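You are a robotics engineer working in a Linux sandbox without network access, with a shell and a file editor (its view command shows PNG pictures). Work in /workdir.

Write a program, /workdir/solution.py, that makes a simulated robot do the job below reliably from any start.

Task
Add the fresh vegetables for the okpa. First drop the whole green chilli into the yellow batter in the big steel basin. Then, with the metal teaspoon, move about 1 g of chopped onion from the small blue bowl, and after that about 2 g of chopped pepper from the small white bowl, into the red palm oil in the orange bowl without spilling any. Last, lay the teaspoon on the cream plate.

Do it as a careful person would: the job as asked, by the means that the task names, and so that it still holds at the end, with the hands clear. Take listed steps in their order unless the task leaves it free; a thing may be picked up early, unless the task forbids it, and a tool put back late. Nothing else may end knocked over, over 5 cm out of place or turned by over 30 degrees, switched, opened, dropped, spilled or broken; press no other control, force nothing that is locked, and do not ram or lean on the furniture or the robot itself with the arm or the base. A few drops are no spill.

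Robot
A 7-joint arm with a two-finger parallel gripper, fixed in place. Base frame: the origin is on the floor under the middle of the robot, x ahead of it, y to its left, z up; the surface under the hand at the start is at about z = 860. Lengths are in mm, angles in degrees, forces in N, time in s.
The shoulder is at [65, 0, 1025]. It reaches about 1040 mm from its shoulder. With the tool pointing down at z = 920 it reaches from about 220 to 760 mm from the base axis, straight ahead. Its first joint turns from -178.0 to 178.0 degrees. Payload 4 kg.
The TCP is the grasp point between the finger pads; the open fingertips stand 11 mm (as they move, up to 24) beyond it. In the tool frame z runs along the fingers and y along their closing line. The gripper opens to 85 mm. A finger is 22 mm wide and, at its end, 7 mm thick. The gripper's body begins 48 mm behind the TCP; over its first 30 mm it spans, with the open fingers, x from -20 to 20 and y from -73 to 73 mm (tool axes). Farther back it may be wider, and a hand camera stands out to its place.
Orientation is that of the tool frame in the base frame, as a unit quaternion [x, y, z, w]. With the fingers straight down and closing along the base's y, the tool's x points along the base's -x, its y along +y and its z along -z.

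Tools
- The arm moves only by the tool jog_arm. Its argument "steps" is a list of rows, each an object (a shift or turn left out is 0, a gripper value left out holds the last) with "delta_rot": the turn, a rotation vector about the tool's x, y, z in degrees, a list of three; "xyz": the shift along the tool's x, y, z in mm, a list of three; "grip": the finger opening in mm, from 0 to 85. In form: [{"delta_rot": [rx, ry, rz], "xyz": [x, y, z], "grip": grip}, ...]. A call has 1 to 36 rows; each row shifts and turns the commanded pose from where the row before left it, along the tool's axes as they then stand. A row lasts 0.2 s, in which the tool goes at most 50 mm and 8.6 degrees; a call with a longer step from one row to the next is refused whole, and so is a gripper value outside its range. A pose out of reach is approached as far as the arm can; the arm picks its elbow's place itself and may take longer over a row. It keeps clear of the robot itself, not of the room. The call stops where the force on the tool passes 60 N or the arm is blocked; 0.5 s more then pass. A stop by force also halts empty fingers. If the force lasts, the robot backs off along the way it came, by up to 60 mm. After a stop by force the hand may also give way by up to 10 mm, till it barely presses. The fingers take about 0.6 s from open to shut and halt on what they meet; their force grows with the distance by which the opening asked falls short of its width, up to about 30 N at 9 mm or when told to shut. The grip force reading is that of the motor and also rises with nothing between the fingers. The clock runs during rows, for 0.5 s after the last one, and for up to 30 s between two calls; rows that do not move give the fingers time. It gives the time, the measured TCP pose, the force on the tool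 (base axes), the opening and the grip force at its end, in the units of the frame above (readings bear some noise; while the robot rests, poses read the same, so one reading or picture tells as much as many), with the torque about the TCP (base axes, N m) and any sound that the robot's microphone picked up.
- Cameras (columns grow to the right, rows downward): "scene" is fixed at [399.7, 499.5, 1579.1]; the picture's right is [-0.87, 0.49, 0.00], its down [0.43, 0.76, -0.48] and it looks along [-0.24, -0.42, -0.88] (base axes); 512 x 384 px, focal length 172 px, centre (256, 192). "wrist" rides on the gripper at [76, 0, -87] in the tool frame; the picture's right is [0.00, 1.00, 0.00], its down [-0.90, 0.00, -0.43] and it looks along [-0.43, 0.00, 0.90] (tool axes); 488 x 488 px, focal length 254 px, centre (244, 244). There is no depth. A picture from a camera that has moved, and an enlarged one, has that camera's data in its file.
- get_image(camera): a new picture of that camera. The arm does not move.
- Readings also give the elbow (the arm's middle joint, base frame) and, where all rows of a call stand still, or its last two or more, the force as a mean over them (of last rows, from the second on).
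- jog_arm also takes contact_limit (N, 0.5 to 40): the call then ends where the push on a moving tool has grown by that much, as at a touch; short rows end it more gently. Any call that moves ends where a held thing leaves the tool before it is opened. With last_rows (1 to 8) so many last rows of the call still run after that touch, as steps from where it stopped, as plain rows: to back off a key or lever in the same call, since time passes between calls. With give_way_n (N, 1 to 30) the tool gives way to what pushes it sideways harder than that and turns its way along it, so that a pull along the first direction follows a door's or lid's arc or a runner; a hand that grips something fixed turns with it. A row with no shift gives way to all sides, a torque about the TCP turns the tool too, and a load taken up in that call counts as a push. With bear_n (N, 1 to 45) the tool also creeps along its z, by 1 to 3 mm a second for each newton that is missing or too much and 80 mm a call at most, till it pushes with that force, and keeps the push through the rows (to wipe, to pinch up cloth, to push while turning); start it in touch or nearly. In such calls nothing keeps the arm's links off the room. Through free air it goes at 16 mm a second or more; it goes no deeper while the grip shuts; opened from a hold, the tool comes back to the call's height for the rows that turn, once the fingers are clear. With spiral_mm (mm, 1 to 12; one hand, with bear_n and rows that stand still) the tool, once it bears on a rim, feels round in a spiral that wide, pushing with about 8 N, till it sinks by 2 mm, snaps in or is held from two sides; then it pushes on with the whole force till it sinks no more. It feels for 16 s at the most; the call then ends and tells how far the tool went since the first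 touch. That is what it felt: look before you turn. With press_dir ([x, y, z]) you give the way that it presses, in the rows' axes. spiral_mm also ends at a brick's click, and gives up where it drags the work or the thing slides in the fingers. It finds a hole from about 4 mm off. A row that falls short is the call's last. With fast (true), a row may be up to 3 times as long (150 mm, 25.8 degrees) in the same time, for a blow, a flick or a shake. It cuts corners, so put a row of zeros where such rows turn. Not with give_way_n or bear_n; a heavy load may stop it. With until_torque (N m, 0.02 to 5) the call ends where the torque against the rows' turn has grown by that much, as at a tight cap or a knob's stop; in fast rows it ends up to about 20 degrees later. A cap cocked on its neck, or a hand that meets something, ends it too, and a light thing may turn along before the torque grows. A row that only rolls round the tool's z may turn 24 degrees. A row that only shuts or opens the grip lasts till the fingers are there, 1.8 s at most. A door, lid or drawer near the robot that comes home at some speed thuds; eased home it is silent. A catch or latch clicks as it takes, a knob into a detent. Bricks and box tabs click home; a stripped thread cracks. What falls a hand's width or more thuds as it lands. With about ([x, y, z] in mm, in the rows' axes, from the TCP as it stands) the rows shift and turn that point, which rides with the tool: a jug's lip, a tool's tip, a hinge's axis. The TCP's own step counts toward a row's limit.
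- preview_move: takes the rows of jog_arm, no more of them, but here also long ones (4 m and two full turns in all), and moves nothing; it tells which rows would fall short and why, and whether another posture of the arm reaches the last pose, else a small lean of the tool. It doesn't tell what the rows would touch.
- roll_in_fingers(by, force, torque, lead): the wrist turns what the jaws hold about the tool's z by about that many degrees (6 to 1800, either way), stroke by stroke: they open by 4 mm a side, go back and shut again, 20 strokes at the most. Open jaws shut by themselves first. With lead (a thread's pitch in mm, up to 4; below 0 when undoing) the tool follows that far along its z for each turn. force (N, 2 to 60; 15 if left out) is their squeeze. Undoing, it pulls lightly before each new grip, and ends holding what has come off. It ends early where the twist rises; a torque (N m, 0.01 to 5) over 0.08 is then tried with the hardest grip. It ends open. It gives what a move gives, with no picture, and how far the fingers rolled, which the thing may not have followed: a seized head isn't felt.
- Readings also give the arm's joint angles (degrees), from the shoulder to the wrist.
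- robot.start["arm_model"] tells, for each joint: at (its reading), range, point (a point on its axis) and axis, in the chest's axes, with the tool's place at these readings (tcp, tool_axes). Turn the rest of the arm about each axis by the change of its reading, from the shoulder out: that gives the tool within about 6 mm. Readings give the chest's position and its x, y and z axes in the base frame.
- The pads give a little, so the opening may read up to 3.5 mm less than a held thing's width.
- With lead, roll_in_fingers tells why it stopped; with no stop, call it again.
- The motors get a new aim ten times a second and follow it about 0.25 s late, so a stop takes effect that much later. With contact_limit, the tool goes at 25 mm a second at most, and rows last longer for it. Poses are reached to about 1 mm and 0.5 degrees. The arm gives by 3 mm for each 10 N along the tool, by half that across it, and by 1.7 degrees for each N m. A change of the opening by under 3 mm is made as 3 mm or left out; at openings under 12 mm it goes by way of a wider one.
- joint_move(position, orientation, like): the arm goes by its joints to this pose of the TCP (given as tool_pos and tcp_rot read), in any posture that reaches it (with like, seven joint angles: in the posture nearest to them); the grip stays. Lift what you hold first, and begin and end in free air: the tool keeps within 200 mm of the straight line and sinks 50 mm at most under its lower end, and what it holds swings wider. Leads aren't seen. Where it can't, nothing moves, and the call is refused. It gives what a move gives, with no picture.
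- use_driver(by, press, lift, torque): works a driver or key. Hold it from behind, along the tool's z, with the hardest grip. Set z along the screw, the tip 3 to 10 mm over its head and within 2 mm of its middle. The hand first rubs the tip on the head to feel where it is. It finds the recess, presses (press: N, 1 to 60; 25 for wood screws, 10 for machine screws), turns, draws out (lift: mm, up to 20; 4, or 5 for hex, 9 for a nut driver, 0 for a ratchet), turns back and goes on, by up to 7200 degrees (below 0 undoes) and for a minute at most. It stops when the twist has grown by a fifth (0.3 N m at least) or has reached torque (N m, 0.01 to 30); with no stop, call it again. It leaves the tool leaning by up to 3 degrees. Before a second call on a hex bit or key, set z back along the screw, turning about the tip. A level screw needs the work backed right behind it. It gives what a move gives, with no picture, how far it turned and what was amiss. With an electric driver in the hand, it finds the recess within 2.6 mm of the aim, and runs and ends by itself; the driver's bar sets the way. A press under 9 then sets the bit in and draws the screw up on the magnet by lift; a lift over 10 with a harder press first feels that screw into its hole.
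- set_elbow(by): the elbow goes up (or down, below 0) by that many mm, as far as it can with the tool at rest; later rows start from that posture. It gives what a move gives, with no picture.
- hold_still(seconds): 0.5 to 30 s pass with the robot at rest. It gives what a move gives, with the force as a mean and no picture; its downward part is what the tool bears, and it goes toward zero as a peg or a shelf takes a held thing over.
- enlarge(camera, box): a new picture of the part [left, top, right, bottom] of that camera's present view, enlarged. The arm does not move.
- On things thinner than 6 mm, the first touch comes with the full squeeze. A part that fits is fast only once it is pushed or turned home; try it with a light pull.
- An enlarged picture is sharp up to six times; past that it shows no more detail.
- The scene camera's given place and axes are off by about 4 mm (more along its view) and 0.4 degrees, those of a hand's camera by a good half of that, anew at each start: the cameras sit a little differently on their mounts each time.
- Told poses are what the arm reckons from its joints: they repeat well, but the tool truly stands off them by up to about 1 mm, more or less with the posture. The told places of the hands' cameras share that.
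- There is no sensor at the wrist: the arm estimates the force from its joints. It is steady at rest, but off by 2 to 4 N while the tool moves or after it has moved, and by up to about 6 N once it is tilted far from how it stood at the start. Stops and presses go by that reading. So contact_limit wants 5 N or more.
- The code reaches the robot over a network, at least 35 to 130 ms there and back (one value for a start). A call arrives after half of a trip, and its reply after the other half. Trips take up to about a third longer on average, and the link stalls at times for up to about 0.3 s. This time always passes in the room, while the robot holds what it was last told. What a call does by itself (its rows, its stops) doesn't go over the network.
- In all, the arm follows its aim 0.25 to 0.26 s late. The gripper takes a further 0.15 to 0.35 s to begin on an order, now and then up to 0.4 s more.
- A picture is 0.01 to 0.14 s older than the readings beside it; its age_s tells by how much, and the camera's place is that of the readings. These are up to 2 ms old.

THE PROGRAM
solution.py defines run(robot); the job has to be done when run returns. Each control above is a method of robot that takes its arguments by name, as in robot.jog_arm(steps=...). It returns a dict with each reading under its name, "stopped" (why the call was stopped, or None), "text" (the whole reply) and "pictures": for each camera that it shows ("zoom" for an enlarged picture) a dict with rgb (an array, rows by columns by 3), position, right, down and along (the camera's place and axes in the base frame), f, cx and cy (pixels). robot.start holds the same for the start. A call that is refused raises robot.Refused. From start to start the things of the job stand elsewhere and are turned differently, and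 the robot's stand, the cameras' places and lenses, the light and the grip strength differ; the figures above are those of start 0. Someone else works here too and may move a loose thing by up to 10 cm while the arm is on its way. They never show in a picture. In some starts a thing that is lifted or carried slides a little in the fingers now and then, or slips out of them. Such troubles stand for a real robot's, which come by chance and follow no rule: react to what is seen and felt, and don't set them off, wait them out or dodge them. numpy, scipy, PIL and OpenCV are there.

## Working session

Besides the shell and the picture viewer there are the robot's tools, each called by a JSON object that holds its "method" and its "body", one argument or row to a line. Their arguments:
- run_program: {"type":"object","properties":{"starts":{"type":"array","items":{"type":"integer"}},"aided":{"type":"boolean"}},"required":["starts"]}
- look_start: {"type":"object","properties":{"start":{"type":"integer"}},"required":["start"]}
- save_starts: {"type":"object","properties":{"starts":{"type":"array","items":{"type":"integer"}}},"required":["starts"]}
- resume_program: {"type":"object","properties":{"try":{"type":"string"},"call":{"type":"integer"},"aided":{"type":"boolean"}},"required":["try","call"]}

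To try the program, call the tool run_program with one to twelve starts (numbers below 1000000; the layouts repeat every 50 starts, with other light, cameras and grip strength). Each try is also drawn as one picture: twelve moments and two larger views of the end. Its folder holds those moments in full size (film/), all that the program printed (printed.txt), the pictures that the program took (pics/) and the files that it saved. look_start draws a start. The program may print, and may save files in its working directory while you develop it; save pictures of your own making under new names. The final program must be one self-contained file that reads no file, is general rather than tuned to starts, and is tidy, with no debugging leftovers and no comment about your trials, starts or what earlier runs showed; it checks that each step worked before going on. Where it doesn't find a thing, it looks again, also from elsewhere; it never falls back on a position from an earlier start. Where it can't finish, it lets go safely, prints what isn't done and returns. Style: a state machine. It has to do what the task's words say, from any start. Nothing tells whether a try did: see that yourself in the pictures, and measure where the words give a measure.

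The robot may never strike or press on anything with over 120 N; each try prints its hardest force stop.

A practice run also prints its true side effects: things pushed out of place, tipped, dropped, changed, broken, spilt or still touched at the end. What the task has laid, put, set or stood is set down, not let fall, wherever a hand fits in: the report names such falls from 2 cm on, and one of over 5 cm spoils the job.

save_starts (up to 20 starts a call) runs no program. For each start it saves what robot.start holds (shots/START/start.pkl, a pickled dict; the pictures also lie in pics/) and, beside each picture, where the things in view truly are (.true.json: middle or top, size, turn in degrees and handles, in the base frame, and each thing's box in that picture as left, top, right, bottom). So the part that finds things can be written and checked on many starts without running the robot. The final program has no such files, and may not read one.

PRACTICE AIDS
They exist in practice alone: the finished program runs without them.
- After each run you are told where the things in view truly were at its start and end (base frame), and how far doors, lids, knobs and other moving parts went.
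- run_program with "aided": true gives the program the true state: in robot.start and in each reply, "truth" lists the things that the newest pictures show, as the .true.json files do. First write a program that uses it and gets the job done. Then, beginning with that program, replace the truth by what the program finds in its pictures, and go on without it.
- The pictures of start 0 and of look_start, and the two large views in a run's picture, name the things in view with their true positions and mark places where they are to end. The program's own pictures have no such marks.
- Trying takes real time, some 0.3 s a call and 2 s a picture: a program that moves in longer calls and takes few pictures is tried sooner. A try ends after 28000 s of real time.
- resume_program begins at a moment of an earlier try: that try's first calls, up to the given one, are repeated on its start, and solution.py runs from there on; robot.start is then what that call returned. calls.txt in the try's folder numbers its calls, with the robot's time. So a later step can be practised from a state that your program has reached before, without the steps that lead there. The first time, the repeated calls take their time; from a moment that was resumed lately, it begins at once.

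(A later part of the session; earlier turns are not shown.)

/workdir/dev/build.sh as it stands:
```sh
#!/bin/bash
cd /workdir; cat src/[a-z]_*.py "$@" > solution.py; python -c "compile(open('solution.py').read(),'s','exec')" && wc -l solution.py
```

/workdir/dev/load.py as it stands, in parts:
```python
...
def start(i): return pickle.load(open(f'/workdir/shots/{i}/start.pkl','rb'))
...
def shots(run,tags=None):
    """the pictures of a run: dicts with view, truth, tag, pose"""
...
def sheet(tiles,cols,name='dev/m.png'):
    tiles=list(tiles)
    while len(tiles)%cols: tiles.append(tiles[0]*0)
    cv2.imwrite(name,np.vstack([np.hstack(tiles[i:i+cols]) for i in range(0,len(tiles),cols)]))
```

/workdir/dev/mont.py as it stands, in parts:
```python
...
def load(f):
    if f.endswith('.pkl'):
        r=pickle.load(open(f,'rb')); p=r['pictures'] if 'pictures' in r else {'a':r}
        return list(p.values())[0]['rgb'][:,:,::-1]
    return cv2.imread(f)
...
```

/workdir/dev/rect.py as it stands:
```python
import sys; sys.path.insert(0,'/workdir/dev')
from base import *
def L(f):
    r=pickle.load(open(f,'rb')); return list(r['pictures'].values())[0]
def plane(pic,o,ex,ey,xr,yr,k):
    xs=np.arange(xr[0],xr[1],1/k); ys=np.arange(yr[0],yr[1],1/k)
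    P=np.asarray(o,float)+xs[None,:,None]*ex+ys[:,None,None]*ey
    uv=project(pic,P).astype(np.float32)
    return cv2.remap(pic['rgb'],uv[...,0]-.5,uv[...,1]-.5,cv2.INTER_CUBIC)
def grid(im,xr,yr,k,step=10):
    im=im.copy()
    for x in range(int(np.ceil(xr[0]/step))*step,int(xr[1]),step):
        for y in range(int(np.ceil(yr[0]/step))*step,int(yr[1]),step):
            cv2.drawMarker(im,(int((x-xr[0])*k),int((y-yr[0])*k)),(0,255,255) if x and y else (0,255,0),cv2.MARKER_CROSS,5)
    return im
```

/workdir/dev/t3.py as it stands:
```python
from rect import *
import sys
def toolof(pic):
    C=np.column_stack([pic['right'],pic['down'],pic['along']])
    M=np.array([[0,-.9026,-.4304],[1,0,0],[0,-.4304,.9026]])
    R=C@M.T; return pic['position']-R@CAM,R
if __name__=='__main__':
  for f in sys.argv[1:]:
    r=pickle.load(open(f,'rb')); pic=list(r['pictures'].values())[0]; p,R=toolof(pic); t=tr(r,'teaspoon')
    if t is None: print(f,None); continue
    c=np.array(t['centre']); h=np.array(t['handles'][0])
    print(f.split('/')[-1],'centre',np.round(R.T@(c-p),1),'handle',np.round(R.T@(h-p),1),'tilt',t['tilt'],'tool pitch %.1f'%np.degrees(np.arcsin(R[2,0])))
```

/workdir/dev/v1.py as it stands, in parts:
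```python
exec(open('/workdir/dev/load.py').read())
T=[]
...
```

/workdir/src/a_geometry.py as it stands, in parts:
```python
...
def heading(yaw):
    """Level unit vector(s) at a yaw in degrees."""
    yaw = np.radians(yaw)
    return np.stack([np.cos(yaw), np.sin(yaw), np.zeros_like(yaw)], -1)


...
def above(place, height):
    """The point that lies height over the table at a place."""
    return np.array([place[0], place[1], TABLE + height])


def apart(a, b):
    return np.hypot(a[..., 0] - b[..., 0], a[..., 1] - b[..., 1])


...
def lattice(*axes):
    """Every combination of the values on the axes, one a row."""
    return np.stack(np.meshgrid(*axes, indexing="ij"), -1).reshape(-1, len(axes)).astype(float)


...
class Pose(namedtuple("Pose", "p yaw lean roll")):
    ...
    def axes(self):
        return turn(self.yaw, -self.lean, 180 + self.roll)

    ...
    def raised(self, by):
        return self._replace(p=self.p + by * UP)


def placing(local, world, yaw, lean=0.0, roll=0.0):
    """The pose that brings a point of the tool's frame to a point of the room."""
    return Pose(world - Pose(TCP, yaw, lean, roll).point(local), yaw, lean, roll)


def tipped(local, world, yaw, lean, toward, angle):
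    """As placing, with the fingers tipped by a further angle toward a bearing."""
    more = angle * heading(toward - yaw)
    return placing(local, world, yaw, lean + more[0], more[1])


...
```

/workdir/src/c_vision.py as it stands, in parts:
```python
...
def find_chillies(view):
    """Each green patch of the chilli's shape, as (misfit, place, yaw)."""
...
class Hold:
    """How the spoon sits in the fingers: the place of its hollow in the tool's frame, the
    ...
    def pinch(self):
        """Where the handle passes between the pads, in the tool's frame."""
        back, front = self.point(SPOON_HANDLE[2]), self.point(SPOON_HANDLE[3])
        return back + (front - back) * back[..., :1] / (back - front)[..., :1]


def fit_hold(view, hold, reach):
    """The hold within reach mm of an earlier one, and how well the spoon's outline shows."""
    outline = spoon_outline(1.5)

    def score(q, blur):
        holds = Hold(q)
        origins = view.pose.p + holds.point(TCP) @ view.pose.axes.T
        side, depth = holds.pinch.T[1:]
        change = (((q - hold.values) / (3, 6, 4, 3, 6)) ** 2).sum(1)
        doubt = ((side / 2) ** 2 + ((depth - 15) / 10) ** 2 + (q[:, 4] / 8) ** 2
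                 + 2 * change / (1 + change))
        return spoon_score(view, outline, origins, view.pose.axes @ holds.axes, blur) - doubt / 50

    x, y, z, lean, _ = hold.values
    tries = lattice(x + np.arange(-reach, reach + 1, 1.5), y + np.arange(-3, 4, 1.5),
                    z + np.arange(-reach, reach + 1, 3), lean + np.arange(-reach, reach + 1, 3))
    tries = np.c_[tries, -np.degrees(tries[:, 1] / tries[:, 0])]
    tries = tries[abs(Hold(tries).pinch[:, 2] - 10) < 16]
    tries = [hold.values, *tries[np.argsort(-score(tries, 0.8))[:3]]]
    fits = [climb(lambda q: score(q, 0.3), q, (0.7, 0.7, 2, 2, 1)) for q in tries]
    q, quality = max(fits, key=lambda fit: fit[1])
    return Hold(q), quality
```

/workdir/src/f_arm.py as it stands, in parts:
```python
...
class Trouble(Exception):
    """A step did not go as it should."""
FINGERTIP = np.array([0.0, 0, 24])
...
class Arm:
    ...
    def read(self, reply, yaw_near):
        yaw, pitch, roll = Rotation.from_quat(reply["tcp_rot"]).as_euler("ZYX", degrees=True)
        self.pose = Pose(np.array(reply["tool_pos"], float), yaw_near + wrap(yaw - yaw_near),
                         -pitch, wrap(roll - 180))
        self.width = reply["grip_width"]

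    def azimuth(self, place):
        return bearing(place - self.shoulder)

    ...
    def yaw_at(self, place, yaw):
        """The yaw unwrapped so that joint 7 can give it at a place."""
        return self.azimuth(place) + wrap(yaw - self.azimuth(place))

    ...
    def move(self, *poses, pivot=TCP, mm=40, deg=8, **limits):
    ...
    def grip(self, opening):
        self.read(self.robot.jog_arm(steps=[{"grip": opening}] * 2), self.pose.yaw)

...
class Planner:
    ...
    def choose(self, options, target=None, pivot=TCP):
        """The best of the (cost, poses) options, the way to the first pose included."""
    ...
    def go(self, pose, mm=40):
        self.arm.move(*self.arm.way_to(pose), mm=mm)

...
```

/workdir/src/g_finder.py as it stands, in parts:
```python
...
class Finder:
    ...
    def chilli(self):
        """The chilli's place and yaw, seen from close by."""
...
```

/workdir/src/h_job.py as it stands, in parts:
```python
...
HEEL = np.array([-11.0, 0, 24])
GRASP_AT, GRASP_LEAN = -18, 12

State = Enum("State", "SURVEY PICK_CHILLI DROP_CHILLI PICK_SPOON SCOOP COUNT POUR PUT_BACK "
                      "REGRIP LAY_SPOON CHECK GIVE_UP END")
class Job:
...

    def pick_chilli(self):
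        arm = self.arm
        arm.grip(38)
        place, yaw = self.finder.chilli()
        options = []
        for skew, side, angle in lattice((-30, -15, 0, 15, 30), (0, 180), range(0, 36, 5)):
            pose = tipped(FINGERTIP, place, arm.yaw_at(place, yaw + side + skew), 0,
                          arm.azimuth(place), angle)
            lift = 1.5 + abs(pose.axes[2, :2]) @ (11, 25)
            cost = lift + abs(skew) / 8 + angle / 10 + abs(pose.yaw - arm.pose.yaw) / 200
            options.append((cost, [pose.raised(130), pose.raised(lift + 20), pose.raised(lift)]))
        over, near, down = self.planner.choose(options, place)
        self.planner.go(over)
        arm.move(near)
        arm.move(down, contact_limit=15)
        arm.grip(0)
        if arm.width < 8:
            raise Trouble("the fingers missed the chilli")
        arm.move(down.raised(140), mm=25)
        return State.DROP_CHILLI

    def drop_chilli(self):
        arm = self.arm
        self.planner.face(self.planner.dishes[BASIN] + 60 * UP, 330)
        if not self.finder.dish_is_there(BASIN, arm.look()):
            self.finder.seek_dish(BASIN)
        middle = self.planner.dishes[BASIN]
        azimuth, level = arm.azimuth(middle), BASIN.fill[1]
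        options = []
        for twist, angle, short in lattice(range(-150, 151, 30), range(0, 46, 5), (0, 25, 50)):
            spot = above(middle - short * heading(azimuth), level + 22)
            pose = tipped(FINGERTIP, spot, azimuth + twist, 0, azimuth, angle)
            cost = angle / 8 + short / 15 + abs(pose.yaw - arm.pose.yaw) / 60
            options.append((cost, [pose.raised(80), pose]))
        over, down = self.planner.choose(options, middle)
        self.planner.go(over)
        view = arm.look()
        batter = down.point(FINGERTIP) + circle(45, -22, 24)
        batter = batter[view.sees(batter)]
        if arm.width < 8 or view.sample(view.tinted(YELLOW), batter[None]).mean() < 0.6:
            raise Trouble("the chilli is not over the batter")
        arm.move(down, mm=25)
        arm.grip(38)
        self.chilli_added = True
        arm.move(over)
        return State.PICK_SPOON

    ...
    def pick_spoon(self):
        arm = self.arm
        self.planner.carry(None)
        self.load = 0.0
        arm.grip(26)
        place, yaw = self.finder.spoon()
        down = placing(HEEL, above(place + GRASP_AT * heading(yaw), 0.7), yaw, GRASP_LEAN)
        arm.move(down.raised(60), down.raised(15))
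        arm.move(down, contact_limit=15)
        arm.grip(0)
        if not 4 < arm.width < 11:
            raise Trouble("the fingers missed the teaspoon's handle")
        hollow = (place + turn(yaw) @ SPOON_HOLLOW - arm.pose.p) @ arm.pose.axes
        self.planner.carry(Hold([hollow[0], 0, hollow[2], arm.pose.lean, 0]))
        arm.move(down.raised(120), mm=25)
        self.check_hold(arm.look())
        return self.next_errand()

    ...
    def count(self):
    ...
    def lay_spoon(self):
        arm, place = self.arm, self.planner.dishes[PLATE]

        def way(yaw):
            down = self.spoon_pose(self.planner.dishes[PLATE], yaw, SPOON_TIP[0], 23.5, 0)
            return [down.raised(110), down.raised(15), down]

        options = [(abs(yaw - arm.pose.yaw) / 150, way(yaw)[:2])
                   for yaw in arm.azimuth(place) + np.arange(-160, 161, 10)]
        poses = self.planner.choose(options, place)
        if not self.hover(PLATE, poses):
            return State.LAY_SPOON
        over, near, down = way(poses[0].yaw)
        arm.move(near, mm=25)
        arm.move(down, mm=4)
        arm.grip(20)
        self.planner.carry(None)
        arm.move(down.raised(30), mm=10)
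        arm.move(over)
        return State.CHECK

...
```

```bash
cd /workdir && grep -v "rows\|picture" runs/024_start1/log.txt | cut -c1-120; sed -n '/PICK_CHILLI/,$p' runs/024_start4/log.txt | head -40; cat > dev/v3.py <<'E'
exec(open('/workdir/dev/load.py').read())
S=shots(sys.argv[1]); ns=[int(x) for x in sys.argv[2].split(',')]; sz=int(sys.argv[3]) if len(sys.argv)>3 else 330
sheet([cv2.putText(cv2.resize(d['pic']['rgb'][...,::-1],(sz,sz),interpolation=cv2.INTER_AREA),str(d['n']),(3,15),0,.5,(0,255,255)) for d in S if d['n'] in ns],min(len(ns),1400//sz))
E
python - <<'E'
exec(open('/workdir/dev/load.py').read())
for d in shots('runs/024_start4',['pick_chilli']): print(d['n'],d['T'].get('chilli pepper'),[(round(m,2),p.round(),round(y)) for m,p,y in find_chillies(d['view'])])
E
```

```text
SURVEY load 0.0 {}
  #2 joint_move t6.6 [ -1  10   3  69   0 101  91] None
PICK_CHILLI load 0.0 {}
DROP_CHILLI load 0.0 {}
    rim steel basin 0.94 [-0.1 -2.1]
PICK_SPOON load 0.0 {}
    fit_hold #43 [54  0 30 12  0] q0.77 depth 18 | err [ 0  0 -1] pitch 0/0
SCOOP load 0.0 {}
    fit_hold #46 [54  0 30 12  0] q0.69 depth 20 | err [0 0 1] pitch -1/1
    rim blue bowl 0.90 [ 0.4 -0.7]
COUNT load 0.0 {}
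    fit_hold #49 [55  0 30 13  0] q0.65 depth 18 | err [0 0 0] pitch -11/12
    fit_hold #52 [55  0 30 13  0] q0.71 depth 19 | err [ 1 -1 -1] pitch -14/15
POUR load 6.0 {}
    fit_hold #56 [54  0 29 12  0] q0.82 depth 18 | err [ 2  1 -1] pitch -14/15
    rim orange bowl 0.93 [-1.6 -2.1]
    fit_hold #59 [54  0 32 15  0] q0.77 depth 18 | err [ 2  0 -1] pitch 2/4
SCOOP load 0.0 {'onion': np.float64(6.0)}
    fit_hold #63 [51  0 36 19  0] q0.62 depth 19 | err [2 0 0] pitch 5/6
    rim white bowl 0.91 [-0.9 -1. ]
SCOOP load 0.0 {'onion': np.float64(6.0)}
    fit_hold #66 [51  0 36 19  0] q0.70 depth 19 | err [ 2  0 -1] pitch 0/4
    rim white bowl 0.91 [-1.  -0.9]
COUNT load 0.0 {'onion': np.float64(6.0)}
    fit_hold #69 [48  0 38 22  0] q0.65 depth 19 | err [ 1  0 -1] pitch -10/10
    fit_hold #72 [46  0 42 25  0] q0.72 depth 20 | err [2 0 0] pitch -10/12
POUR load 6.0 {'onion': np.float64(6.0)}
    fit_hold #76 [46  0 41 25  0] q0.78 depth 20 | err [1 0 0] pitch -14/15
    rim orange bowl 0.94 [-1.4 -2.2]
    fit_hold #79 [38  0 40 25  0] q0.74 depth 21 | err [1 0 1] pitch 0/4
SCOOP load 0.0 {'onion': np.float64(6.0), 'pepper': np.float64(6.0)}
    fit_hold #83 [38  0 40 26  0] q0.67 depth 19 | err [1 1 0] pitch 1/3
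    rim white bowl 0.94 [-0.4 -0.9]
COUNT load 0.0 {'onion': np.float64(6.0), 'pepper': np.float64(6.0)}
    fit_hold #86 [38  0 41 27  0] q0.72 depth 20 | err [ 1  0 -1] pitch -11/12
    fit_hold #89 [38  0 40 27  0] q0.65 depth 20 | err [ 1  0 -1] pitch -14/14
POUR load 6.0 {'onion': np.float64(6.0), 'pepper': np.float64(6.0)}
    fit_hold #93 [38  0 40 26  0] q0.70 depth 20 | err [ 1  0 -1] pitch -14/14
    rim orange bowl 0.91 [-1.  -2.4]
    fit_hold #96 [39  0 39 26  0] q0.77 depth 19 | err [ 2  1 -1] pitch -1/3
SCOOP load 0.0 {'onion': np.float64(6.0), 'pepper': np.float64(12.0)}
    fit_hold #100 [38  0 40 26  0] q0.65 depth 20 | err [-1  0 -1] pitch 0/3
    rim white bowl 0.95 [-0.3 -1.1]
COUNT load 0.0 {'onion': np.float64(6.0), 'pepper': np.float64(12.0)}
    fit_hold #103 [38  0 42 26  0] q0.62 depth 23 | err [0 0 2] pitch -12/11
    fit_hold #106 [37  0 42 26  0] q0.54 depth 23 | err [0 1 2] pitch -14/13
    fit_hold #106 [37  0 42 26  0] q0.54 depth 23 | err [0 1 2] pitch -14/13
POUR load 6.0 {'onion': np.float64(6.0), 'pepper': np.float64(12.0)}
    fit_hold #110 [38  0 39 26  0] q0.73 depth 20 | err [0 0 0] pitch -14/13
    rim orange bowl 0.93 [-0.7 -2.1]
    fit_hold #113 [24  0 39 20  0] q0.61 depth 26 | err [-3  1  7] pitch -5/7
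LAY_SPOON load 0.0 {'onion': np.float64(6.0), 'pepper': np.float64(18.0)}
    fit_hold #117 [23  0 43 23  0] q0.62 depth 29 | err [-3  1 10] pitch 2/12
    rim cream plate 0.96 [-0.7 -1.5]
LAY_SPOON load 0.0 {'onion': np.float64(6.0), 'pepper': np.float64(18.0)}
    fit_hold #120 [23  0 43 23  0] q0.65 depth 29 | err [-3  1 10] pitch 0/10
    rim cream plate 0.96 [-1.  -1.7]
CHECK load 0.0 {'onion': np.float64(6.0), 'pepper': np.float64(18.0)}
PICK_CHILLI load 0.0 {}
  #16 t21.1 rows 2 [ 154  462 1228] 175 11 -8 F [-2 -3  1] w 38.3  
  #18 t24.6 rows 10 [ 468  530 1034] 128 14 -7 F [-2 -2  0] w 38.3  
  #19 picture
  #21 t25.9 rows 2 [ 444  602 1014] 127 3 -9 F [-1 -3 -1] w 38.3  
  #22 t27.2 rows 3 [440 604 910] 128 3 -9 F [-1 -1  0] w 38.3  
  #23 t28.7 rows 1 [443 602 889] 128 3 -9 F [-2 -2  2] w 38.3  
  #24 t30.1 rows 2 [444 602 891] 128 3 -9 F [-3 -2 -1] w 0.0 stopped in row 2: the held thing left the tool; the commanded pose is now the measured one 
  #25 t32.2 rows 2 [445 602 891] 128 3 -9 F [-2  0 -1] w 25.9  
  #26 t34.4 rows 7 [ 445  602 1019] 128 3 -9 F [-2 -1  1] w 25.9  
PICK_CHILLI load 0.0 {}
  #27 t35.8 rows 2 [ 445  602 1019] 128 3 -9 F [-2 -1  1] w 38.0  
  #29 t37.7 rows 6 [ 508  460 1149] 140 12 -16 F [-2 -1 -1] w 38.0  
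  #30 picture
  #32 t40.0 rows 4 [ 382  554 1148] 154 11 -16 F [-1 -1 -2] w 38.0  
  #33 picture
  #35 t42.4 rows 4 [ 473  546 1030] 138 14 -15 F [-1 -1 -1] w 38.0  
  #36 picture
  #38 t43.7 rows 2 [ 461  617 1014] 137 2 -14 F [-2 -2 -1] w 38.0  
  #39 t45.7 rows 3 [460 618 910] 138 2 -14 F [-3  1 -1] w 38.0  
  #40 t47.8 rows 1 [461 617 893] 138 2 -14 F [-3 -1  1] w 38.0  
  #41 t49.4 rows 2 [461 618 896] 138 2 -15 F [-3  0  4] w 0.0  
  #42 t50.8 rows 2 [460 617 893] 138 2 -15 F [-2 -2 -2] w 25.9  
  #43 t52.8 rows 7 [ 461  618 1019] 138 2 -15 F [-2 -1  0] w 25.9  
PICK_CHILLI load 0.0 {}
  #44 t54.0 rows 2 [ 461  618 1019] 138 2 -15 F [-2 -1  1] w 38.0  
  #46 t55.9 rows 6 [ 527  475 1149] 140 12 -15 F [-1 -1 -1] w 38.0  
  #47 picture
  #49 t57.7 rows 5 [ 398  572 1148] 154 11 -15 F [-1 -2  0] w 38.0  
  #50 picture
  #52 t59.5 rows 4 [ 477  546 1029] 133 15 -15 F [-2 -2  0] w 38.0  
  #53 picture
  #55 t61.1 rows 2 [ 465  624 1014] 133 3 -14 F [-2 -2  0] w 38.0  
  #56 t62.3 rows 3 [464 624 912] 133 3 -14 F [-1 -2 -1] w 38.0  
  #57 t63.9 rows 1 [465 622 890] 133 3 -14 F [-2  0  0] w 38.0  
  #58 t65.5 rows 2 [464 622 890] 133 3 -14 F [-1  0 -1] w 0.0  
  #59 t67.1 rows 2 [464 622 890] 133 3 -14 F [-2 -1 -1] w 25.9  
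  #60 t69.1 rows 7 [ 464  622 1019] 133 3 -14 F [-2  0 -1] w 25.9  
PICK_CHILLI load 0.0 {}
  #61 t70.5 rows 2 [ 464  622 1020] 133 3 -14 F [-1 -1 -1] w 38.0  
19 {'name': 'chilli pepper', 'centre': [449.0, 601.0, 866.0], 'size': [75.0, 15.0, 16.0], 'yaw': -51.0, 'tilt': 28, 'foot_top_z': [851.0, 882.0]} [(np.float64(0.4), array([445., 606., 860.]), 128)]
30 {'name': 'chilli pepper', 'centre': [467.0, 619.0, 866.0], 'size': [75.0, 15.0, 16.0], 'yaw': -44.0, 'tilt': 28, 'foot_top_z': [851.0, 882.0]} [(np.float64(0.45), array([463., 624., 860.]), 138)]
33 {'name': 'chilli pepper', 'centre': [474.0, 885.0, 866.0], 'size': [75.0, 15.0, 16.0], 'yaw': -23.0, 'tilt': 60, 'foot_top_z': [855.0, 877.0]} [(np.float64(0.51), array([463., 623., 860.]), 137), (np.float64(0.57), array([858., 824., 860.]), -160), (np.float64(0.98), array([1017.,  663.,  860.]), -167)]
36 {'name': 'chilli pepper', 'centre': [474.0, 885.0, 866.0], 'size': [75.0, 15.0, 16.0], 'yaw': -23.0, 'tilt': 60, 'foot_top_z': [855.0, 877.0]} [(np.float64(0.42), array([464., 622., 860.]), 138)]
47 {'name': 'chilli pepper', 'centre': [471.0, 624.0, 866.0], 'size': [75.0, 15.0, 16.0], 'yaw': -49.0, 'tilt': 28, 'foot_top_z': [851.0, 882.0]} [(np.float64(0.41), array([468., 628., 860.]), 134)]
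50 {'name': 'chilli pepper', 'centre': [474.0, 885.0, 866.0], 'size': [75.0, 15.0, 16.0], 'yaw': -23.0, 'tilt': 60, 'foot_top_z': [855.0, 877.0]} [(np.float64(0.5), array([467., 629., 860.]), 133), (np.float64(0.31), array([855., 825., 860.]), -161)]
53 {'name': 'chilli pepper', 'centre': [474.0, 885.0, 866.0], 'size': [75.0, 15.0, 16.0], 'yaw': -23.0, 'tilt': 60, 'foot_top_z': [855.0, 877.0]} [(np.float64(0.44), array([468., 628., 860.]), 134), (np.float64(0.88), array([932., 692., 860.]), 148)]
64 {'name': 'chilli pepper', 'centre': [488.0, 639.0, 866.0], 'size': [75.0, 15.0, 16.0], 'yaw': -43.0, 'tilt': 31, 'foot_top_z': [854.0, 877.0]} [(np.float64(0.49), array([485., 643., 860.]), 133)]
67 {'name': 'chilli pepper', 'centre': [474.0, 885.0, 866.0], 'size': [75.0, 15.0, 16.0], 'yaw': -23.0, 'tilt': 60, 'foot_top_z': [855.0, 877.0]} [(np.float64(0.5), array([484., 644., 860.]), 134), (np.float64(0.84), array([1023.,  664.,  860.]), -171)]
70 {'name': 'chilli pepper', 'centre': [474.0, 885.0, 866.0], 'size': [75.0, 15.0, 16.0], 'yaw': -23.0, 'tilt': 60, 'foot_top_z': [855.0, 877.0]} [(np.float64(0.39), array([484., 643., 860.]), 135)]
```

```bash
cd /workdir && python - <<'E'
def sub(f,a,b):
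    s=open(f).read(); assert s.count(a)==1,(f,a,s.count(a)); open(f,'w').write(s.replace(a,b))
f='src/h_job.py'
s=open(f).read()
a=s.index('    def pick_chilli'); b=s.index('    def drop_chilli')
s=s[:a]+'''    def pick_chilli(self):
        arm = self.arm
        arm.grip(28)
        place, yaw = self.finder.chilli()
        options = []
        for skew, side, angle in lattice((-18, 0, 18), (0, 180), range(0, 36, 2)):
            pose = tipped(FINGERTIP, place, arm.yaw_at(place, yaw + side + skew), 0,
                          arm.azimuth(place), angle)
            lift = 0.7 + abs(pose.axes[2, :2]) @ (11, 14)
            cost = 3 * lift + abs(skew) / 6 + abs(pose.yaw - arm.pose.yaw) / 200
            options.append((cost, [pose.raised(130), pose.raised(lift + 20), pose.raised(lift)]))
        over, near, down = self.planner.choose(options, place)
        self.planner.go(over)
        arm.move(near)
        arm.move(down, contact_limit=15)
        arm.grip(0)
        if arm.width < 8:
            raise Trouble("the fingers missed the chilli")
        arm.move(down.raised(140), mm=25)
        return State.DROP_CHILLI

'''+s[b:]
open(f,'w').write(s)
sub(f,'''        down = placing(HEEL, above(place + GRASP_AT * heading(yaw), 0.7), yaw, GRASP_LEAN)
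        arm.move(down.raised(60), down.raised(15))
''','''        grasps = (placing(HEEL, above(place + GRASP_AT * heading(yaw), 0.7), yaw, lean)
                  for lean in (22, 17, 12, 6))
        over, near, down = self.planner.choose(
            [(-pose.lean / 3, [pose.raised(90), pose.raised(15), pose]) for pose in grasps])
        self.planner.go(over)
        arm.move(near)
''')
sub(f,'GRASP_AT, GRASP_LEAN = -18, 12','GRASP_AT = -3')
sub(f,"        arm.grip(26)\n","        arm.grip(20)\n")
sub('src/c_vision.py','''((side / 2) ** 2 + ((depth - 15) / 10) ** 2 + (q[:, 4] / 8) ** 2
                 + 2 * change / (1 + change))''','''((side / 2) ** 2 + ((depth - 15) / 7) ** 4 + (q[:, 4] / 8) ** 2
                 + 2 * change / (1 + change))''')
sub('src/c_vision.py','abs(Hold(tries).pinch[:, 2] - 10) < 16','abs(Hold(tries).pinch[:, 2] - 14) < 10')
E
dev/build.sh dev/hooks.py dev/trace.py; python - <<'E'
exec(open('/workdir/dev/load.py').read())
o=[]
for i in range(35):
    s=start(i); sh=np.array(s['arm_model']['point'][0]); R=[]
    for c in ('scene','wrist'):
        for t in json.load(open(f'/workdir/shots/{i}/pics/000_{c}.true.json'))['things']:
            if 'chilli' in t['name'] or 'pepper' in t['name']: R.append((t['name'][:8],int(apart(np.array(t['centre']),sh))))
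    o.append(sorted(set(R),key=lambda x:x[1]))
print([[r for n,r in x] for x in o])
E
```

```text
1129 solution.py
[[637], [482], [470], [441], [715], [736], [688], [660], [537], [649], [642], [701], [656], [523], [642], [608], [682], [518], [721], [648], [667], [], [761], [697], [553], [647], [490], [764], [612], [639], [488], [688], [648], [555], [738]]
```

{"method": "run_program", "body": {
  "starts": [1,4,5],
  "aided": true
}}

```text
start 1: the program ran to its end; ended at 148 s after 102 calls; force stops 0; side effects: spilled 1 ml, and the words allow no drop; teaspoon is still touched; picture: runs/025_start1/film.png
truly, at the start (base frame, mm): chilli pepper middle [442.0, 294.0, 866.0], turned 95.0 degrees; steel basin middle [805.0, -40.0, 910.0], turned 81.0 degrees; teaspoon middle [367.0, -66.0, 867.0], turned 118.0 degrees; blue bowl middle [544.0, 148.0, 884.0], turned -101.0 degrees; orange bowl middle [500.0, -240.0, 893.0], turned -90.0 degrees; white bowl middle [549.0, -32.0, 884.0], turned -93.0 degrees; cream plate middle [359.0, -467.0, 879.0], turned 0.0 degrees
truly, at the end (base frame, mm): steel basin middle [805.0, -40.0, 910.0], turned 81.0 degrees; teaspoon middle [510.0, -23.0, 992.0], turned -14.0 degrees; blue bowl middle [544.0, 148.0, 884.0], turned -101.0 degrees; orange bowl middle [500.0, -240.0, 893.0], turned -90.0 degrees; white bowl middle [549.0, -32.0, 884.0], turned -93.0 degrees; cream plate middle [359.0, -467.0, 879.0], turned 0.0 degrees; small green bowl middle [700.0, 310.0, 878.0], turned -90.0 degrees
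truly, parts that move: top counter drawer slides from 0 (shut) to 475 (open) mm: 0 at the start, 0 to 0 on the way, 0 at the end; second counter drawer slides from 0 (shut) to 475 (open) mm: 0 at the start, 0 to 0 on the way, 0 at the end; left counter cupboard door turns from 0 (shut) to 108 (open) degrees: 0 at the start, 0 to 0 on the way, 0 at the end
COUNT: the arm fell short of its aim
COUNT: the arm fell short of its aim
COUNT: the arm fell short of its aim
COUNT: the arm fell short of its aim
True {'onion': np.float64(6.0), 'pepper': np.float64(6.0)} False

start 4: the program ran to its end; ended at 221 s after 146 calls; force stops 0; side effects: none; picture: runs/025_start4/film.png
truly, at the start (base frame, mm): chilli pepper middle [449.0, 601.0, 866.0], turned -51.0 degrees; steel basin middle [672.0, 491.0, 910.0], turned -45.0 degrees; teaspoon middle [347.0, 168.0, 867.0], turned -41.0 degrees; blue bowl middle [336.0, 404.0, 884.0], turned -122.0 degrees; orange bowl middle [594.0, 184.0, 893.0], turned -45.0 degrees; white bowl middle [450.0, 304.0, 884.0], turned -143.0 degrees; cream plate middle [691.0, -111.0, 879.0], turned 97.0 degrees
truly, at the end (base frame, mm): steel basin middle [672.0, 491.0, 910.0], turned -45.0 degrees; teaspoon middle [685.0, -112.0, 877.0], turned -67.0 degrees; blue bowl middle [336.0, 404.0, 884.0], turned -122.0 degrees; orange bowl middle [594.0, 184.0, 893.0], turned -45.0 degrees; white bowl middle [450.0, 303.0, 884.0], turned -143.0 degrees; cream plate middle [691.0, -111.0, 879.0], turned 97.0 degrees; pink spoon middle [859.0, -265.0, 867.0], turned -45.0 degrees; kettle lid middle [889.0, 167.0, 1004.0], turned 116.0 degrees; aluminium kettle middle [871.0, 204.0, 986.0], turned 116.0 degrees
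truly, parts that move: blender speed dial turns from 0 (shut) to 80 (open) degrees: 0 at the start, 0 to 0 on the way, 0 at the end
PICK_SPOON: the fingers missed the teaspoon's handle
POUR: the teaspoon does not show in the fingers
SCOOP: the teaspoon does not show in the fingers
SCOOP: the teaspoon does not show in the fingers
True {'onion': np.float64(6.0), 'pepper': np.float64(18.0)} True

start 5: the program ran to its end; ended at 197 s after 127 calls; force stops 0; side effects: none; picture: runs/025_start5/film.png
truly, at the start (base frame, mm): chilli pepper middle [261.0, 709.0, 866.0], turned -61.0 degrees; steel basin middle [577.0, 657.0, 910.0], turned 46.0 degrees; teaspoon middle [327.0, 234.0, 867.0], turned 38.0 degrees; blue bowl middle [179.0, 431.0, 884.0], turned -21.0 degrees; orange bowl middle [558.0, 290.0, 893.0], turned -45.0 degrees; white bowl middle [404.0, 410.0, 884.0], turned -146.0 degrees; cream plate middle [651.0, -10.0, 879.0], turned 67.0 degrees
truly, at the end (base frame, mm): steel basin middle [577.0, 657.0, 910.0], turned 46.0 degrees; teaspoon middle [649.0, -9.0, 877.0], turned -49.0 degrees; blue bowl middle [179.0, 431.0, 884.0], turned -21.0 degrees; orange bowl middle [559.0, 290.0, 893.0], turned -45.0 degrees; white bowl middle [404.0, 410.0, 884.0], turned -146.0 degrees; cream plate middle [651.0, -10.0, 879.0], turned 67.0 degrees; pink spoon middle [824.0, -159.0, 867.0], turned -45.0 degrees; kettle lid middle [854.0, 273.0, 1004.0], turned 116.0 degrees; aluminium kettle middle [836.0, 310.0, 986.0], turned 116.0 degrees
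truly, parts that move: blender speed dial turns from 0 (shut) to 80 (open) degrees: 0 at the start, 0 to 0 on the way, 0 at the end
True {'onion': np.float64(6.0), 'pepper': np.float64(18.0)} True
```

```bash
cd /workdir && sed -n '/PICK_SPOON/,$p' runs/025_start1/log.txt | grep -v picture | cut -c1-110 | head -64; for s in 4 5; do echo == $s; sed -n '/PICK_SPOON/,$p' runs/025_start$s/log.txt | grep -v "rows\|picture\|rim" | awk '!s[$0]++ || /^[A-Z]/' | sed 's/fit_hold//; s/load.*//' | tr '\n' ' ' | sed 's/ \([A-Z][A-Z]\)/\n\1/g' | tr -s ' '; echo; done
```

```text
PICK_SPOON load 0.0 {}
  #35 t42.6 rows 2 [ 797  -43 1030] 26 17 -9 F [0 0 1] w 20.3  
  #37 t57.0 rows 12 [ 393 -117 1000] 117 12 0 F [ 1 -1  0] w 20.3  
  #40 t58.3 rows 2 [368 -68 977] 117 21 0 F [2 0 1] w 20.3  
  #41 t59.3 rows 2 [367 -67 902] 117 22 0 F [2 2 1] w 20.3  
  #42 t60.5 rows 1 [368 -67 887] 117 21 0 F [0 2 1] w 20.3  
  #43 t61.9 rows 2 [368 -67 887] 117 21 0 F [0 2 1] w 5.9  
  #44 t63.5 rows 5 [ 367  -66 1008] 117 21 0 F [0 2 1] w 5.9  
    fit_hold #45 [39  0 34 22  0] q0.74 depth 17 | err [ 1  0 -1] pitch 0/2
SCOOP load 0.0 {}
  #47 t66.7 rows 10 [573  92 964] 117 22 0 F [2 0 0] w 5.9  
    fit_hold #48 [38  0 36 23  0] q0.70 depth 18 | err [-1 -1  0] pitch 1/2
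    rim blue bowl 0.93 [ 0.6 -1. ]
  #49 t69.4 rows 8 [557 121 953] 117 -25 0 F [0 0 0] w 5.9  
  #50 t75.4 rows 27 [567 102 964] 116 34 0 F [0 1 0] w 5.9  
COUNT load 0.0 {}
    fit_hold #51 [39  0 35 23  0] q0.69 depth 18 | err [ 1  0 -1] pitch -12/13
  #53 t78.5 rows 10 [568  99 988] 117 36 0 F [0 1 1] w 5.9  
    fit_hold #54 [39  0 36 23  0] q0.70 depth 18 | err [0 0 0] pitch -14/15
POUR load 6.0 {}
  #57 t86.1 rows 30 [ 510 -180  977] -98 37 0 F [ 1 -1 -1] w 5.9  
    fit_hold #58 [37  0 36 23  0] q0.78 depth 18 | err [1 0 0] pitch -14/13
    rim orange bowl 0.95 [ 0.  -1.6]
  #59 t91.1 rows 20 [ 500 -236  983] -98 -53 0 F [0 1 1] w 5.9  
  #60 t93.9 rows 11 [ 508 -186  997] -98 23 0 F [2 0 0] w 5.9  
    fit_hold #61 [37  0 36 23  0] q0.78 depth 18 | err [2 0 0] pitch -0/3
SCOOP load 0.0 {'onion': np.float64(6.0)}
  #64 t96.8 rows 8 [554  28 965] -93 23 0 F [ 2 -1  0] w 5.9  
    fit_hold #65 [37  0 37 23  0] q0.66 depth 20 | err [1 0 1] pitch -0/3
    rim white bowl 0.96 [-0.5 -1.1]
  #66 t99.5 rows 8 [551  -6 953] -93 -26 0 F [0 0 0] w 5.9  
  #67 t105.4 rows 26 [552  17 966] -94 35 0 F [ 1  0 -1] w 5.9  
COUNT load 0.0 {'onion': np.float64(6.0)}
    fit_hold #68 [35  0 38 24  0] q0.55 depth 20 | err [0 0 2] pitch -11/9
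  #70 t108.4 rows 10 [552  18 990] -94 37 0 F [1 0 0] w 5.9  
    fit_hold #71 [34  0 39 24  0] q0.66 depth 22 | err [-1  0  3] pitch -13/11
POUR load 6.0 {'onion': np.float64(6.0)}
  #74 t111.2 rows 8 [ 510 -184  982] -98 37 0 F [1 0 0] w 5.9  
    fit_hold #75 [34  0 39 24  0] q0.68 depth 21 | err [0 0 3] pitch -14/12
    rim orange bowl 0.95 [-0.  -1.3]
  #76 t116.2 rows 20 [ 500 -240  983] -98 -51 0 F [0 0 0] w 5.9  
  #77 t119.0 rows 11 [ 509 -186  999] -99 24 0 F [ 2  0 -1] w 5.9  
    fit_hold #78 [32  0 39 23  0] q0.71 depth 23 | err [0 1 4] pitch -1/6
SCOOP load 0.0 {'onion': np.float64(6.0), 'pepper': np.float64(6.0)}
  #81 t122.7 rows 12 [493 -19 969] -13 23 0 F [2 0 0] w 5.6  
    fit_hold #82 [29  0 40 33  0] q0.49 depth 18 | err [ 1  1 -1] pitch 9/8
    fit_hold #82 [29  0 40 33  0] q0.48 depth 18 | err [ 2  1 -1] pitch 9/8
    rim white bowl 0.95 [-0.1 -1.2]
SCOOP load 0.0 {'onion': np.float64(6.0), 'pepper': np.float64(6.0)}
  #84 t125.8 rows 2 [490 -19 965] -13 32 0 F [ 1  0 -1] w 5.6  
    fit_hold #85 [29  0 39 33  0] q0.54 depth 17 | err [ 2  1 -2] pitch 1/3
    fit_hold #85 [29  0 39 33  0] q0.54 depth 17 | err [ 2  1 -2] pitch 1/3
    rim white bowl 0.95 [-0.5 -1.1]
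  #86 t129.8 rows 8 [523 -25 950] -13 -16 0 F [1 1 0] w 5.6  
  #87 t135.8 rows 27 [504 -22 964] -13 45 0 F [ 2  1 -1] w 5.6  
COUNT load 0.0 {'onion': np.float64(6.0), 'pepper': np.float64(6.0)}
    fit_hold #88 [29  0 41 33  0] q0.57 depth 19 | err [ 2  1 -1] pitch -12/14
  #90 t138.7 rows 10 [502 -22 965] -13 52 0 F [1 0 0] w 5.6  ['out of reach, approached as far as the arm can'
  #91 t140.0 rows 3 [ 502  -22 1020] -14 52 0 F [1 0 0] w 5.6  
COUNT load 0.0 {'onion': np.float64(6.0), 'pepper': np.float64(6.0)}
    fit_hold #92 [29  0 40 34  0] q0.56 depth 18 | err [ 2  1 -1] pitch -18/21
  #94 t142.2 rows 8 [ 502  -22 1001] -13 56 0 F [ 0  0 -2] w 5.6  ['out of reach, approached as far as the arm
  #95 t143.1 rows 1 [ 502  -21 1019] -13 56 0 F [ 0  0 -1] w 5.6  
COUNT load 0.0 {'onion': np.float64(6.0), 'pepper': np.float64(6.0)}
== 4
PICK_SPOON 
PICK_SPOON #62 [39 2 36 24 -1] q0.61 depth 18 | err [0 1 0] pitch 2/11
SCOOP #65 [39 2 36 24 -2] q0.51 depth 18 | err [ 1 -1 1] pitch -0/10
COUNT #68 [39 3 36 24 -2] q0.58 depth 18 | err [0 1 0] pitch -12/19 #71 [39 3 38 25 -2] q0.56 depth 19 | err [1 1 1] pitch -12/20
POUR #75 [39 3 37 24 -2] q0.68 depth 18 | err [-1 1 0] pitch -15/22 #78 [44 1 29 16 -1] q0.46 depth 16 | err [ 3 -3 2] pitch -8/89
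SCOOP #82 [40 2 37 22 -3] q0.43 depth 19 | err [ 1 -3 5] pitch 7/89 #82 [46 1 28 16 -1] q0.42 depth 14 | err [ 5 -2 1] pitch 1/89
COUNT #85 [46 1 31 22 -2] q0.42 depth 12 | err [ 6 -3 -1] pitch -6/87 #88 [37 0 34 22 1] q0.44 depth 18 | err [-2 -2 3] pitch -15/86
POUR #92 [38 1 34 22 -1] q0.38 depth 17 | err [-1 -4 2] pitch -14/86
POUR #96 [38 2 34 22 -2] q0.41 depth 17 | err [-2 -3 2] pitch -14/85 #99 [46 1 30 22 -1] q0.45 depth 11 | err [ 7 -3 -2] pitch -0/87
SCOOP #103 [37 3 39 25 -3] q0.40 depth 21 | err [-2 -3 6] pitch 3/87 #103 [45 1 30 22 -2] q0.39 depth 12 | err [ 5 -3 -1] pitch 0/87
COUNT #105 [42 2 34 23 -3] q0.42 depth 16 | err [ 4 -4 2] pitch 1/87 #108 [42 2 35 24 -3] q0.41 depth 16 | err [ 4 -3 2] pitch -14/85
POUR #112 [41 2 34 23 -2] q0.41 depth 15 | err [ 2 -2 0] pitch -15/85 #115 [47 1 26 14 -1] q0.45 depth 14 | err [ 5 -3 1] pitch -9/87 #115 [47 0 26 14 -1] q0.45 depth 14 | err [ 5 -3 1] pitch -9/87
SCOOP #119 [43 -1 24 17 2] q0.37 depth 9 | err [ 3 -3 -4] pitch 3/90 #119 [41 3 40 27 -3] q0.39 depth 18 | err [ 3 -3 5] pitch 13/90
COUNT #121 [36 1 37 23 -1] q0.41 depth 20 | err [-3 -3 5] pitch 9/90 #121 [49 -3 8 -9 3] q0.42 depth 16 | err [ 7 -4 2] pitch -23/90 #124 [44 -2 14 -8 2] q0.36 depth 20 | err [ 3 -3 7] pitch -13/91 #124 [41 0 27 19 -1] q0.41 depth 13 | err [ 0 -4 -2] pitch 14/91
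POUR #128 [38 1 34 22 -1] q0.44 depth 17 | err [-1 -3 2] pitch -11/86
POUR #131 [39 1 33 22 -1] q0.42 depth 16 | err [ 0 -3 1] pitch -14/86 #134 [39 1 33 21 -2] q0.43 depth 17 | err [ 0 -4 2] pitch -1/89
LAY_SPOON #138 [40 1 32 21 -2] q0.46 depth 16 | err [ 0 -3 1] pitch -0/89
CHECK 
== 5
PICK_SPOON #45 [40 0 35 23 0] q0.73 depth 17 | err [ 1 0 -1] pitch 1/2
SCOOP #48 [39 0 35 23 0] q0.71 depth 17 | err [ 0 0 -1] pitch -0/1
COUNT #51 [35 0 33 21 0] q0.54 depth 18 | err [0 0 3] pitch -14/12 #54 [35 0 34 21 0] q0.59 depth 19 | err [-1 0 5] pitch -14/12
POUR #58 [36 0 23 15 0] q0.68 depth 12 | err [-1 -1 2] pitch -19/18
POUR #61 [36 0 23 15 0] q0.67 depth 12 | err [0 0 3] pitch -14/13 #64 [36 0 23 15 0] q0.74 depth 12 | err [0 0 3] pitch -1/3
SCOOP #68 [36 0 24 16 0] q0.70 depth 12 | err [0 0 2] pitch 1/4
COUNT #71 [36 0 24 16 0] q0.74 depth 12 | err [-1 0 3] pitch -12/11 #74 [36 0 24 15 0] q0.77 depth 12 | err [-1 0 3] pitch -14/13
POUR #78 [36 0 23 15 0] q0.76 depth 11 | err [-1 1 2] pitch -14/13 #81 [35 0 22 14 0] q0.72 depth 11 | err [-1 -1 5] pitch -1/5
SCOOP #85 [34 0 22 14 0] q0.63 depth 11 | err [-2 0 5] pitch 1/6
COUNT #88 [34 0 23 15 0] q0.54 depth 12 | err [-1 0 7] pitch -12/4 #91 [33 0 26 16 0] q0.59 depth 14 | err [-3 0 9] pitch -13/6
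POUR #95 [33 0 25 15 -1] q0.63 depth 13 | err [-2 -1 9] pitch -14/5 #98 [33 0 23 14 0] q0.71 depth 12 | err [-3 0 9] pitch -1/9
SCOOP #102 [33 0 22 14 0] q0.68 depth 12 | err [-3 0 9] pitch 0/11
COUNT #105 [33 0 22 14 0] q0.60 depth 12 | err [-4 0 9] pitch -12/2 #108 [33 0 22 14 0] q0.57 depth 12 | err [-4 -1 9] pitch -14/4
POUR #112 [33 0 21 13 0] q0.64 depth 11 | err [-3 0 8] pitch -15/4 #115 [34 0 19 13 0] q0.71 depth 10 | err [-2 -1 9] pitch -1/8
LAY_SPOON #119 [34 0 20 13 0] q0.66 depth 10 | err [-2 0 8] pitch 0/9
CHECK 
```

```bash
cd /workdir && python dev/v3.py runs/025_start1 52,55,58,62,69,72,75,79,89,93,96,97,100,101,104,105 340; grep -h -o "spill[^;]*" runs/01[78]*/printed.txt runs/01[78]*/calls.txt | head; ls runs/025_start1
```

```text
calls.txt
film
film.png
log.txt
mount.pkl
pics
printed.txt
solution.py
v001.pkl
v005.pkl
v008.pkl
v011.pkl
v014.pkl
v015.pkl
v019.pkl
v028.pkl
v031.pkl
v038.pkl
v045.pkl
v048.pkl
v051.pkl
v052.pkl
v054.pkl
v055.pkl
v058.pkl
v061.pkl
v062.pkl
v065.pkl
v068.pkl
v069.pkl
v071.pkl
v072.pkl
v075.pkl
v078.pkl
v079.pkl
v082.pkl
v085.pkl
v088.pkl
v089.pkl
v092.pkl
v093.pkl
v096.pkl
v097.pkl
v100.pkl
v101.pkl
```

View /workdir/dev/m.png

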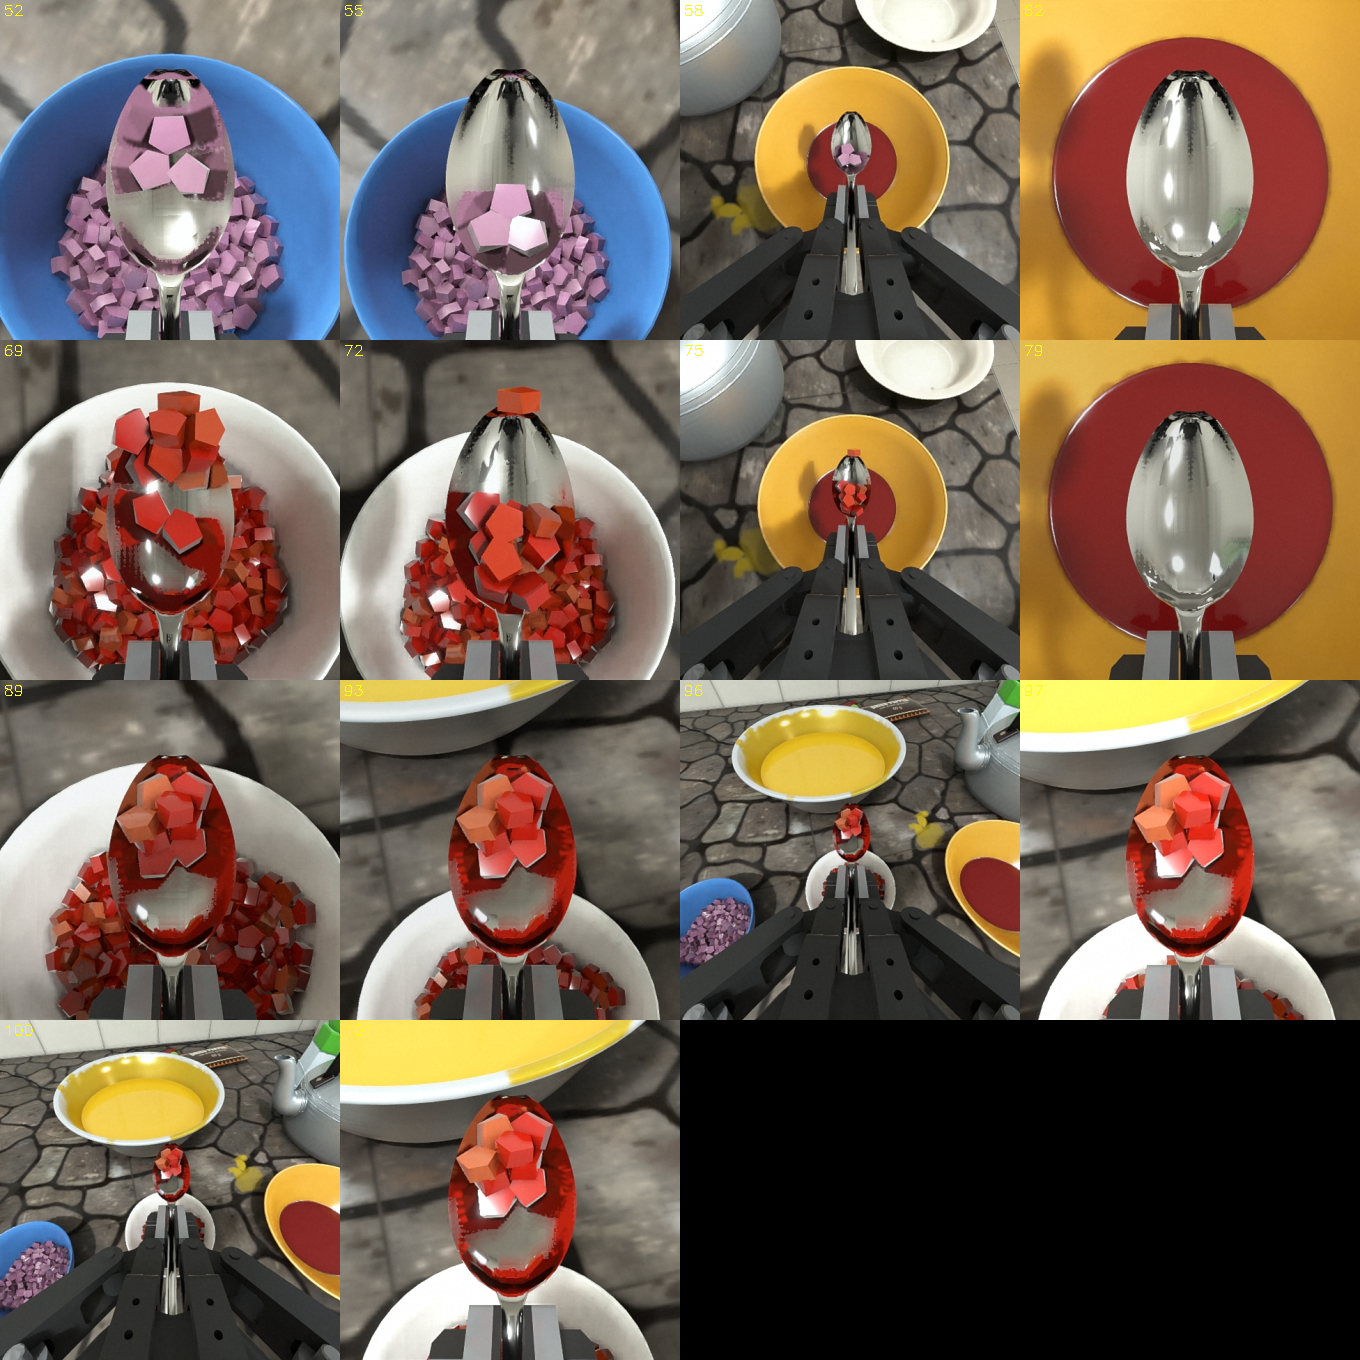

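```bash
cd /workdir && cat > dev/v1.py <<'E'
exec(open('/workdir/dev/load.py').read())
T=[]
for run in ('runs/018_start2','runs/018_start3'):
    for k in (0,1,6):
        r=pickle.load(open(f'{run}/d{k}.pkl','rb')); T.append(cv2.resize(r['pictures']['zoom']['rgb'][...,::-1],(400,400),interpolation=cv2.INTER_AREA))
sheet(T,3)
E
python dev/v1.py; cat dev/cnt.py | head -30
```

```text
import sys,time; sys.path.insert(0,'/workdir/dev')
from rect import *
from t3 import toolof
from scipy.spatial.transform import Rotation
K=5.; ND=24
def face_on(pic,centre):
    ez=centre-pic['position']; ez/=np.linalg.norm(ez)
    ex=pic['right']-ez*(ez@pic['right']); ex/=np.linalg.norm(ex)
    return plane(pic,centre,ex,np.cross(ez,ex),(-25,25),(-34,32),K)
def kernel(d,length=1.3,sig=.17):
    a=np.pi*d/ND; y,x=np.mgrid[-10:11,-10:11]/K
    t=x*np.cos(a)+y*np.sin(a); n=-x*np.sin(a)+y*np.cos(a)
    k=n*np.exp(-n*n/2/sig**2-(t/length)**4); return (2*k/np.abs(k).sum()).astype(np.float32)
def edges(views,E0=.05):
    out=[]
    xs=[np.sqrt(v.astype(np.float32)+4) for v in views]
    xs=[x/cv2.GaussianBlur(x.max(-1),(0,0),2*K)[...,None] for x in xs]
    for d in range(ND):
        k=kernel(d); out.append(np.sqrt(np.mean([(cv2.filter2D(x,-1,k)**2).sum(-1) for x in xs],0)))
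    e=np.array(out); top=e.max(0)
    res=[]
    for d in range(ND):
        a=np.pi*d/ND; side=[cv2.warpAffine(e[d],np.float32([[1,0,-s*np.sin(a)],[0,1,s*np.cos(a)]]),e[d].shape[::-1]) for s in (-.45*K,.45*K)]
        r=np.maximum(e[d]-.5*(side[0]+side[1])-.8*(top-e[d]),0)
        res.append(cv2.dilate(r/(r+E0),cv2.getStructuringElement(cv2.MORPH_CROSS,(3,3))))
    return np.array(res)
def templates(R0,H):
    a=np.radians(72*np.arange(5)); ring=R0*np.c_[np.cos(a),np.sin(a)]
    V=np.vstack([np.c_[ring,[-H/2]*5],np.c_[ring,[H/2]*5]])
    N=np.vstack([np.c_[np.cos(a+np.pi/5),np.sin(a+np.pi/5),np.zeros(5)],[0,0,-1],[0,0,1]])
```

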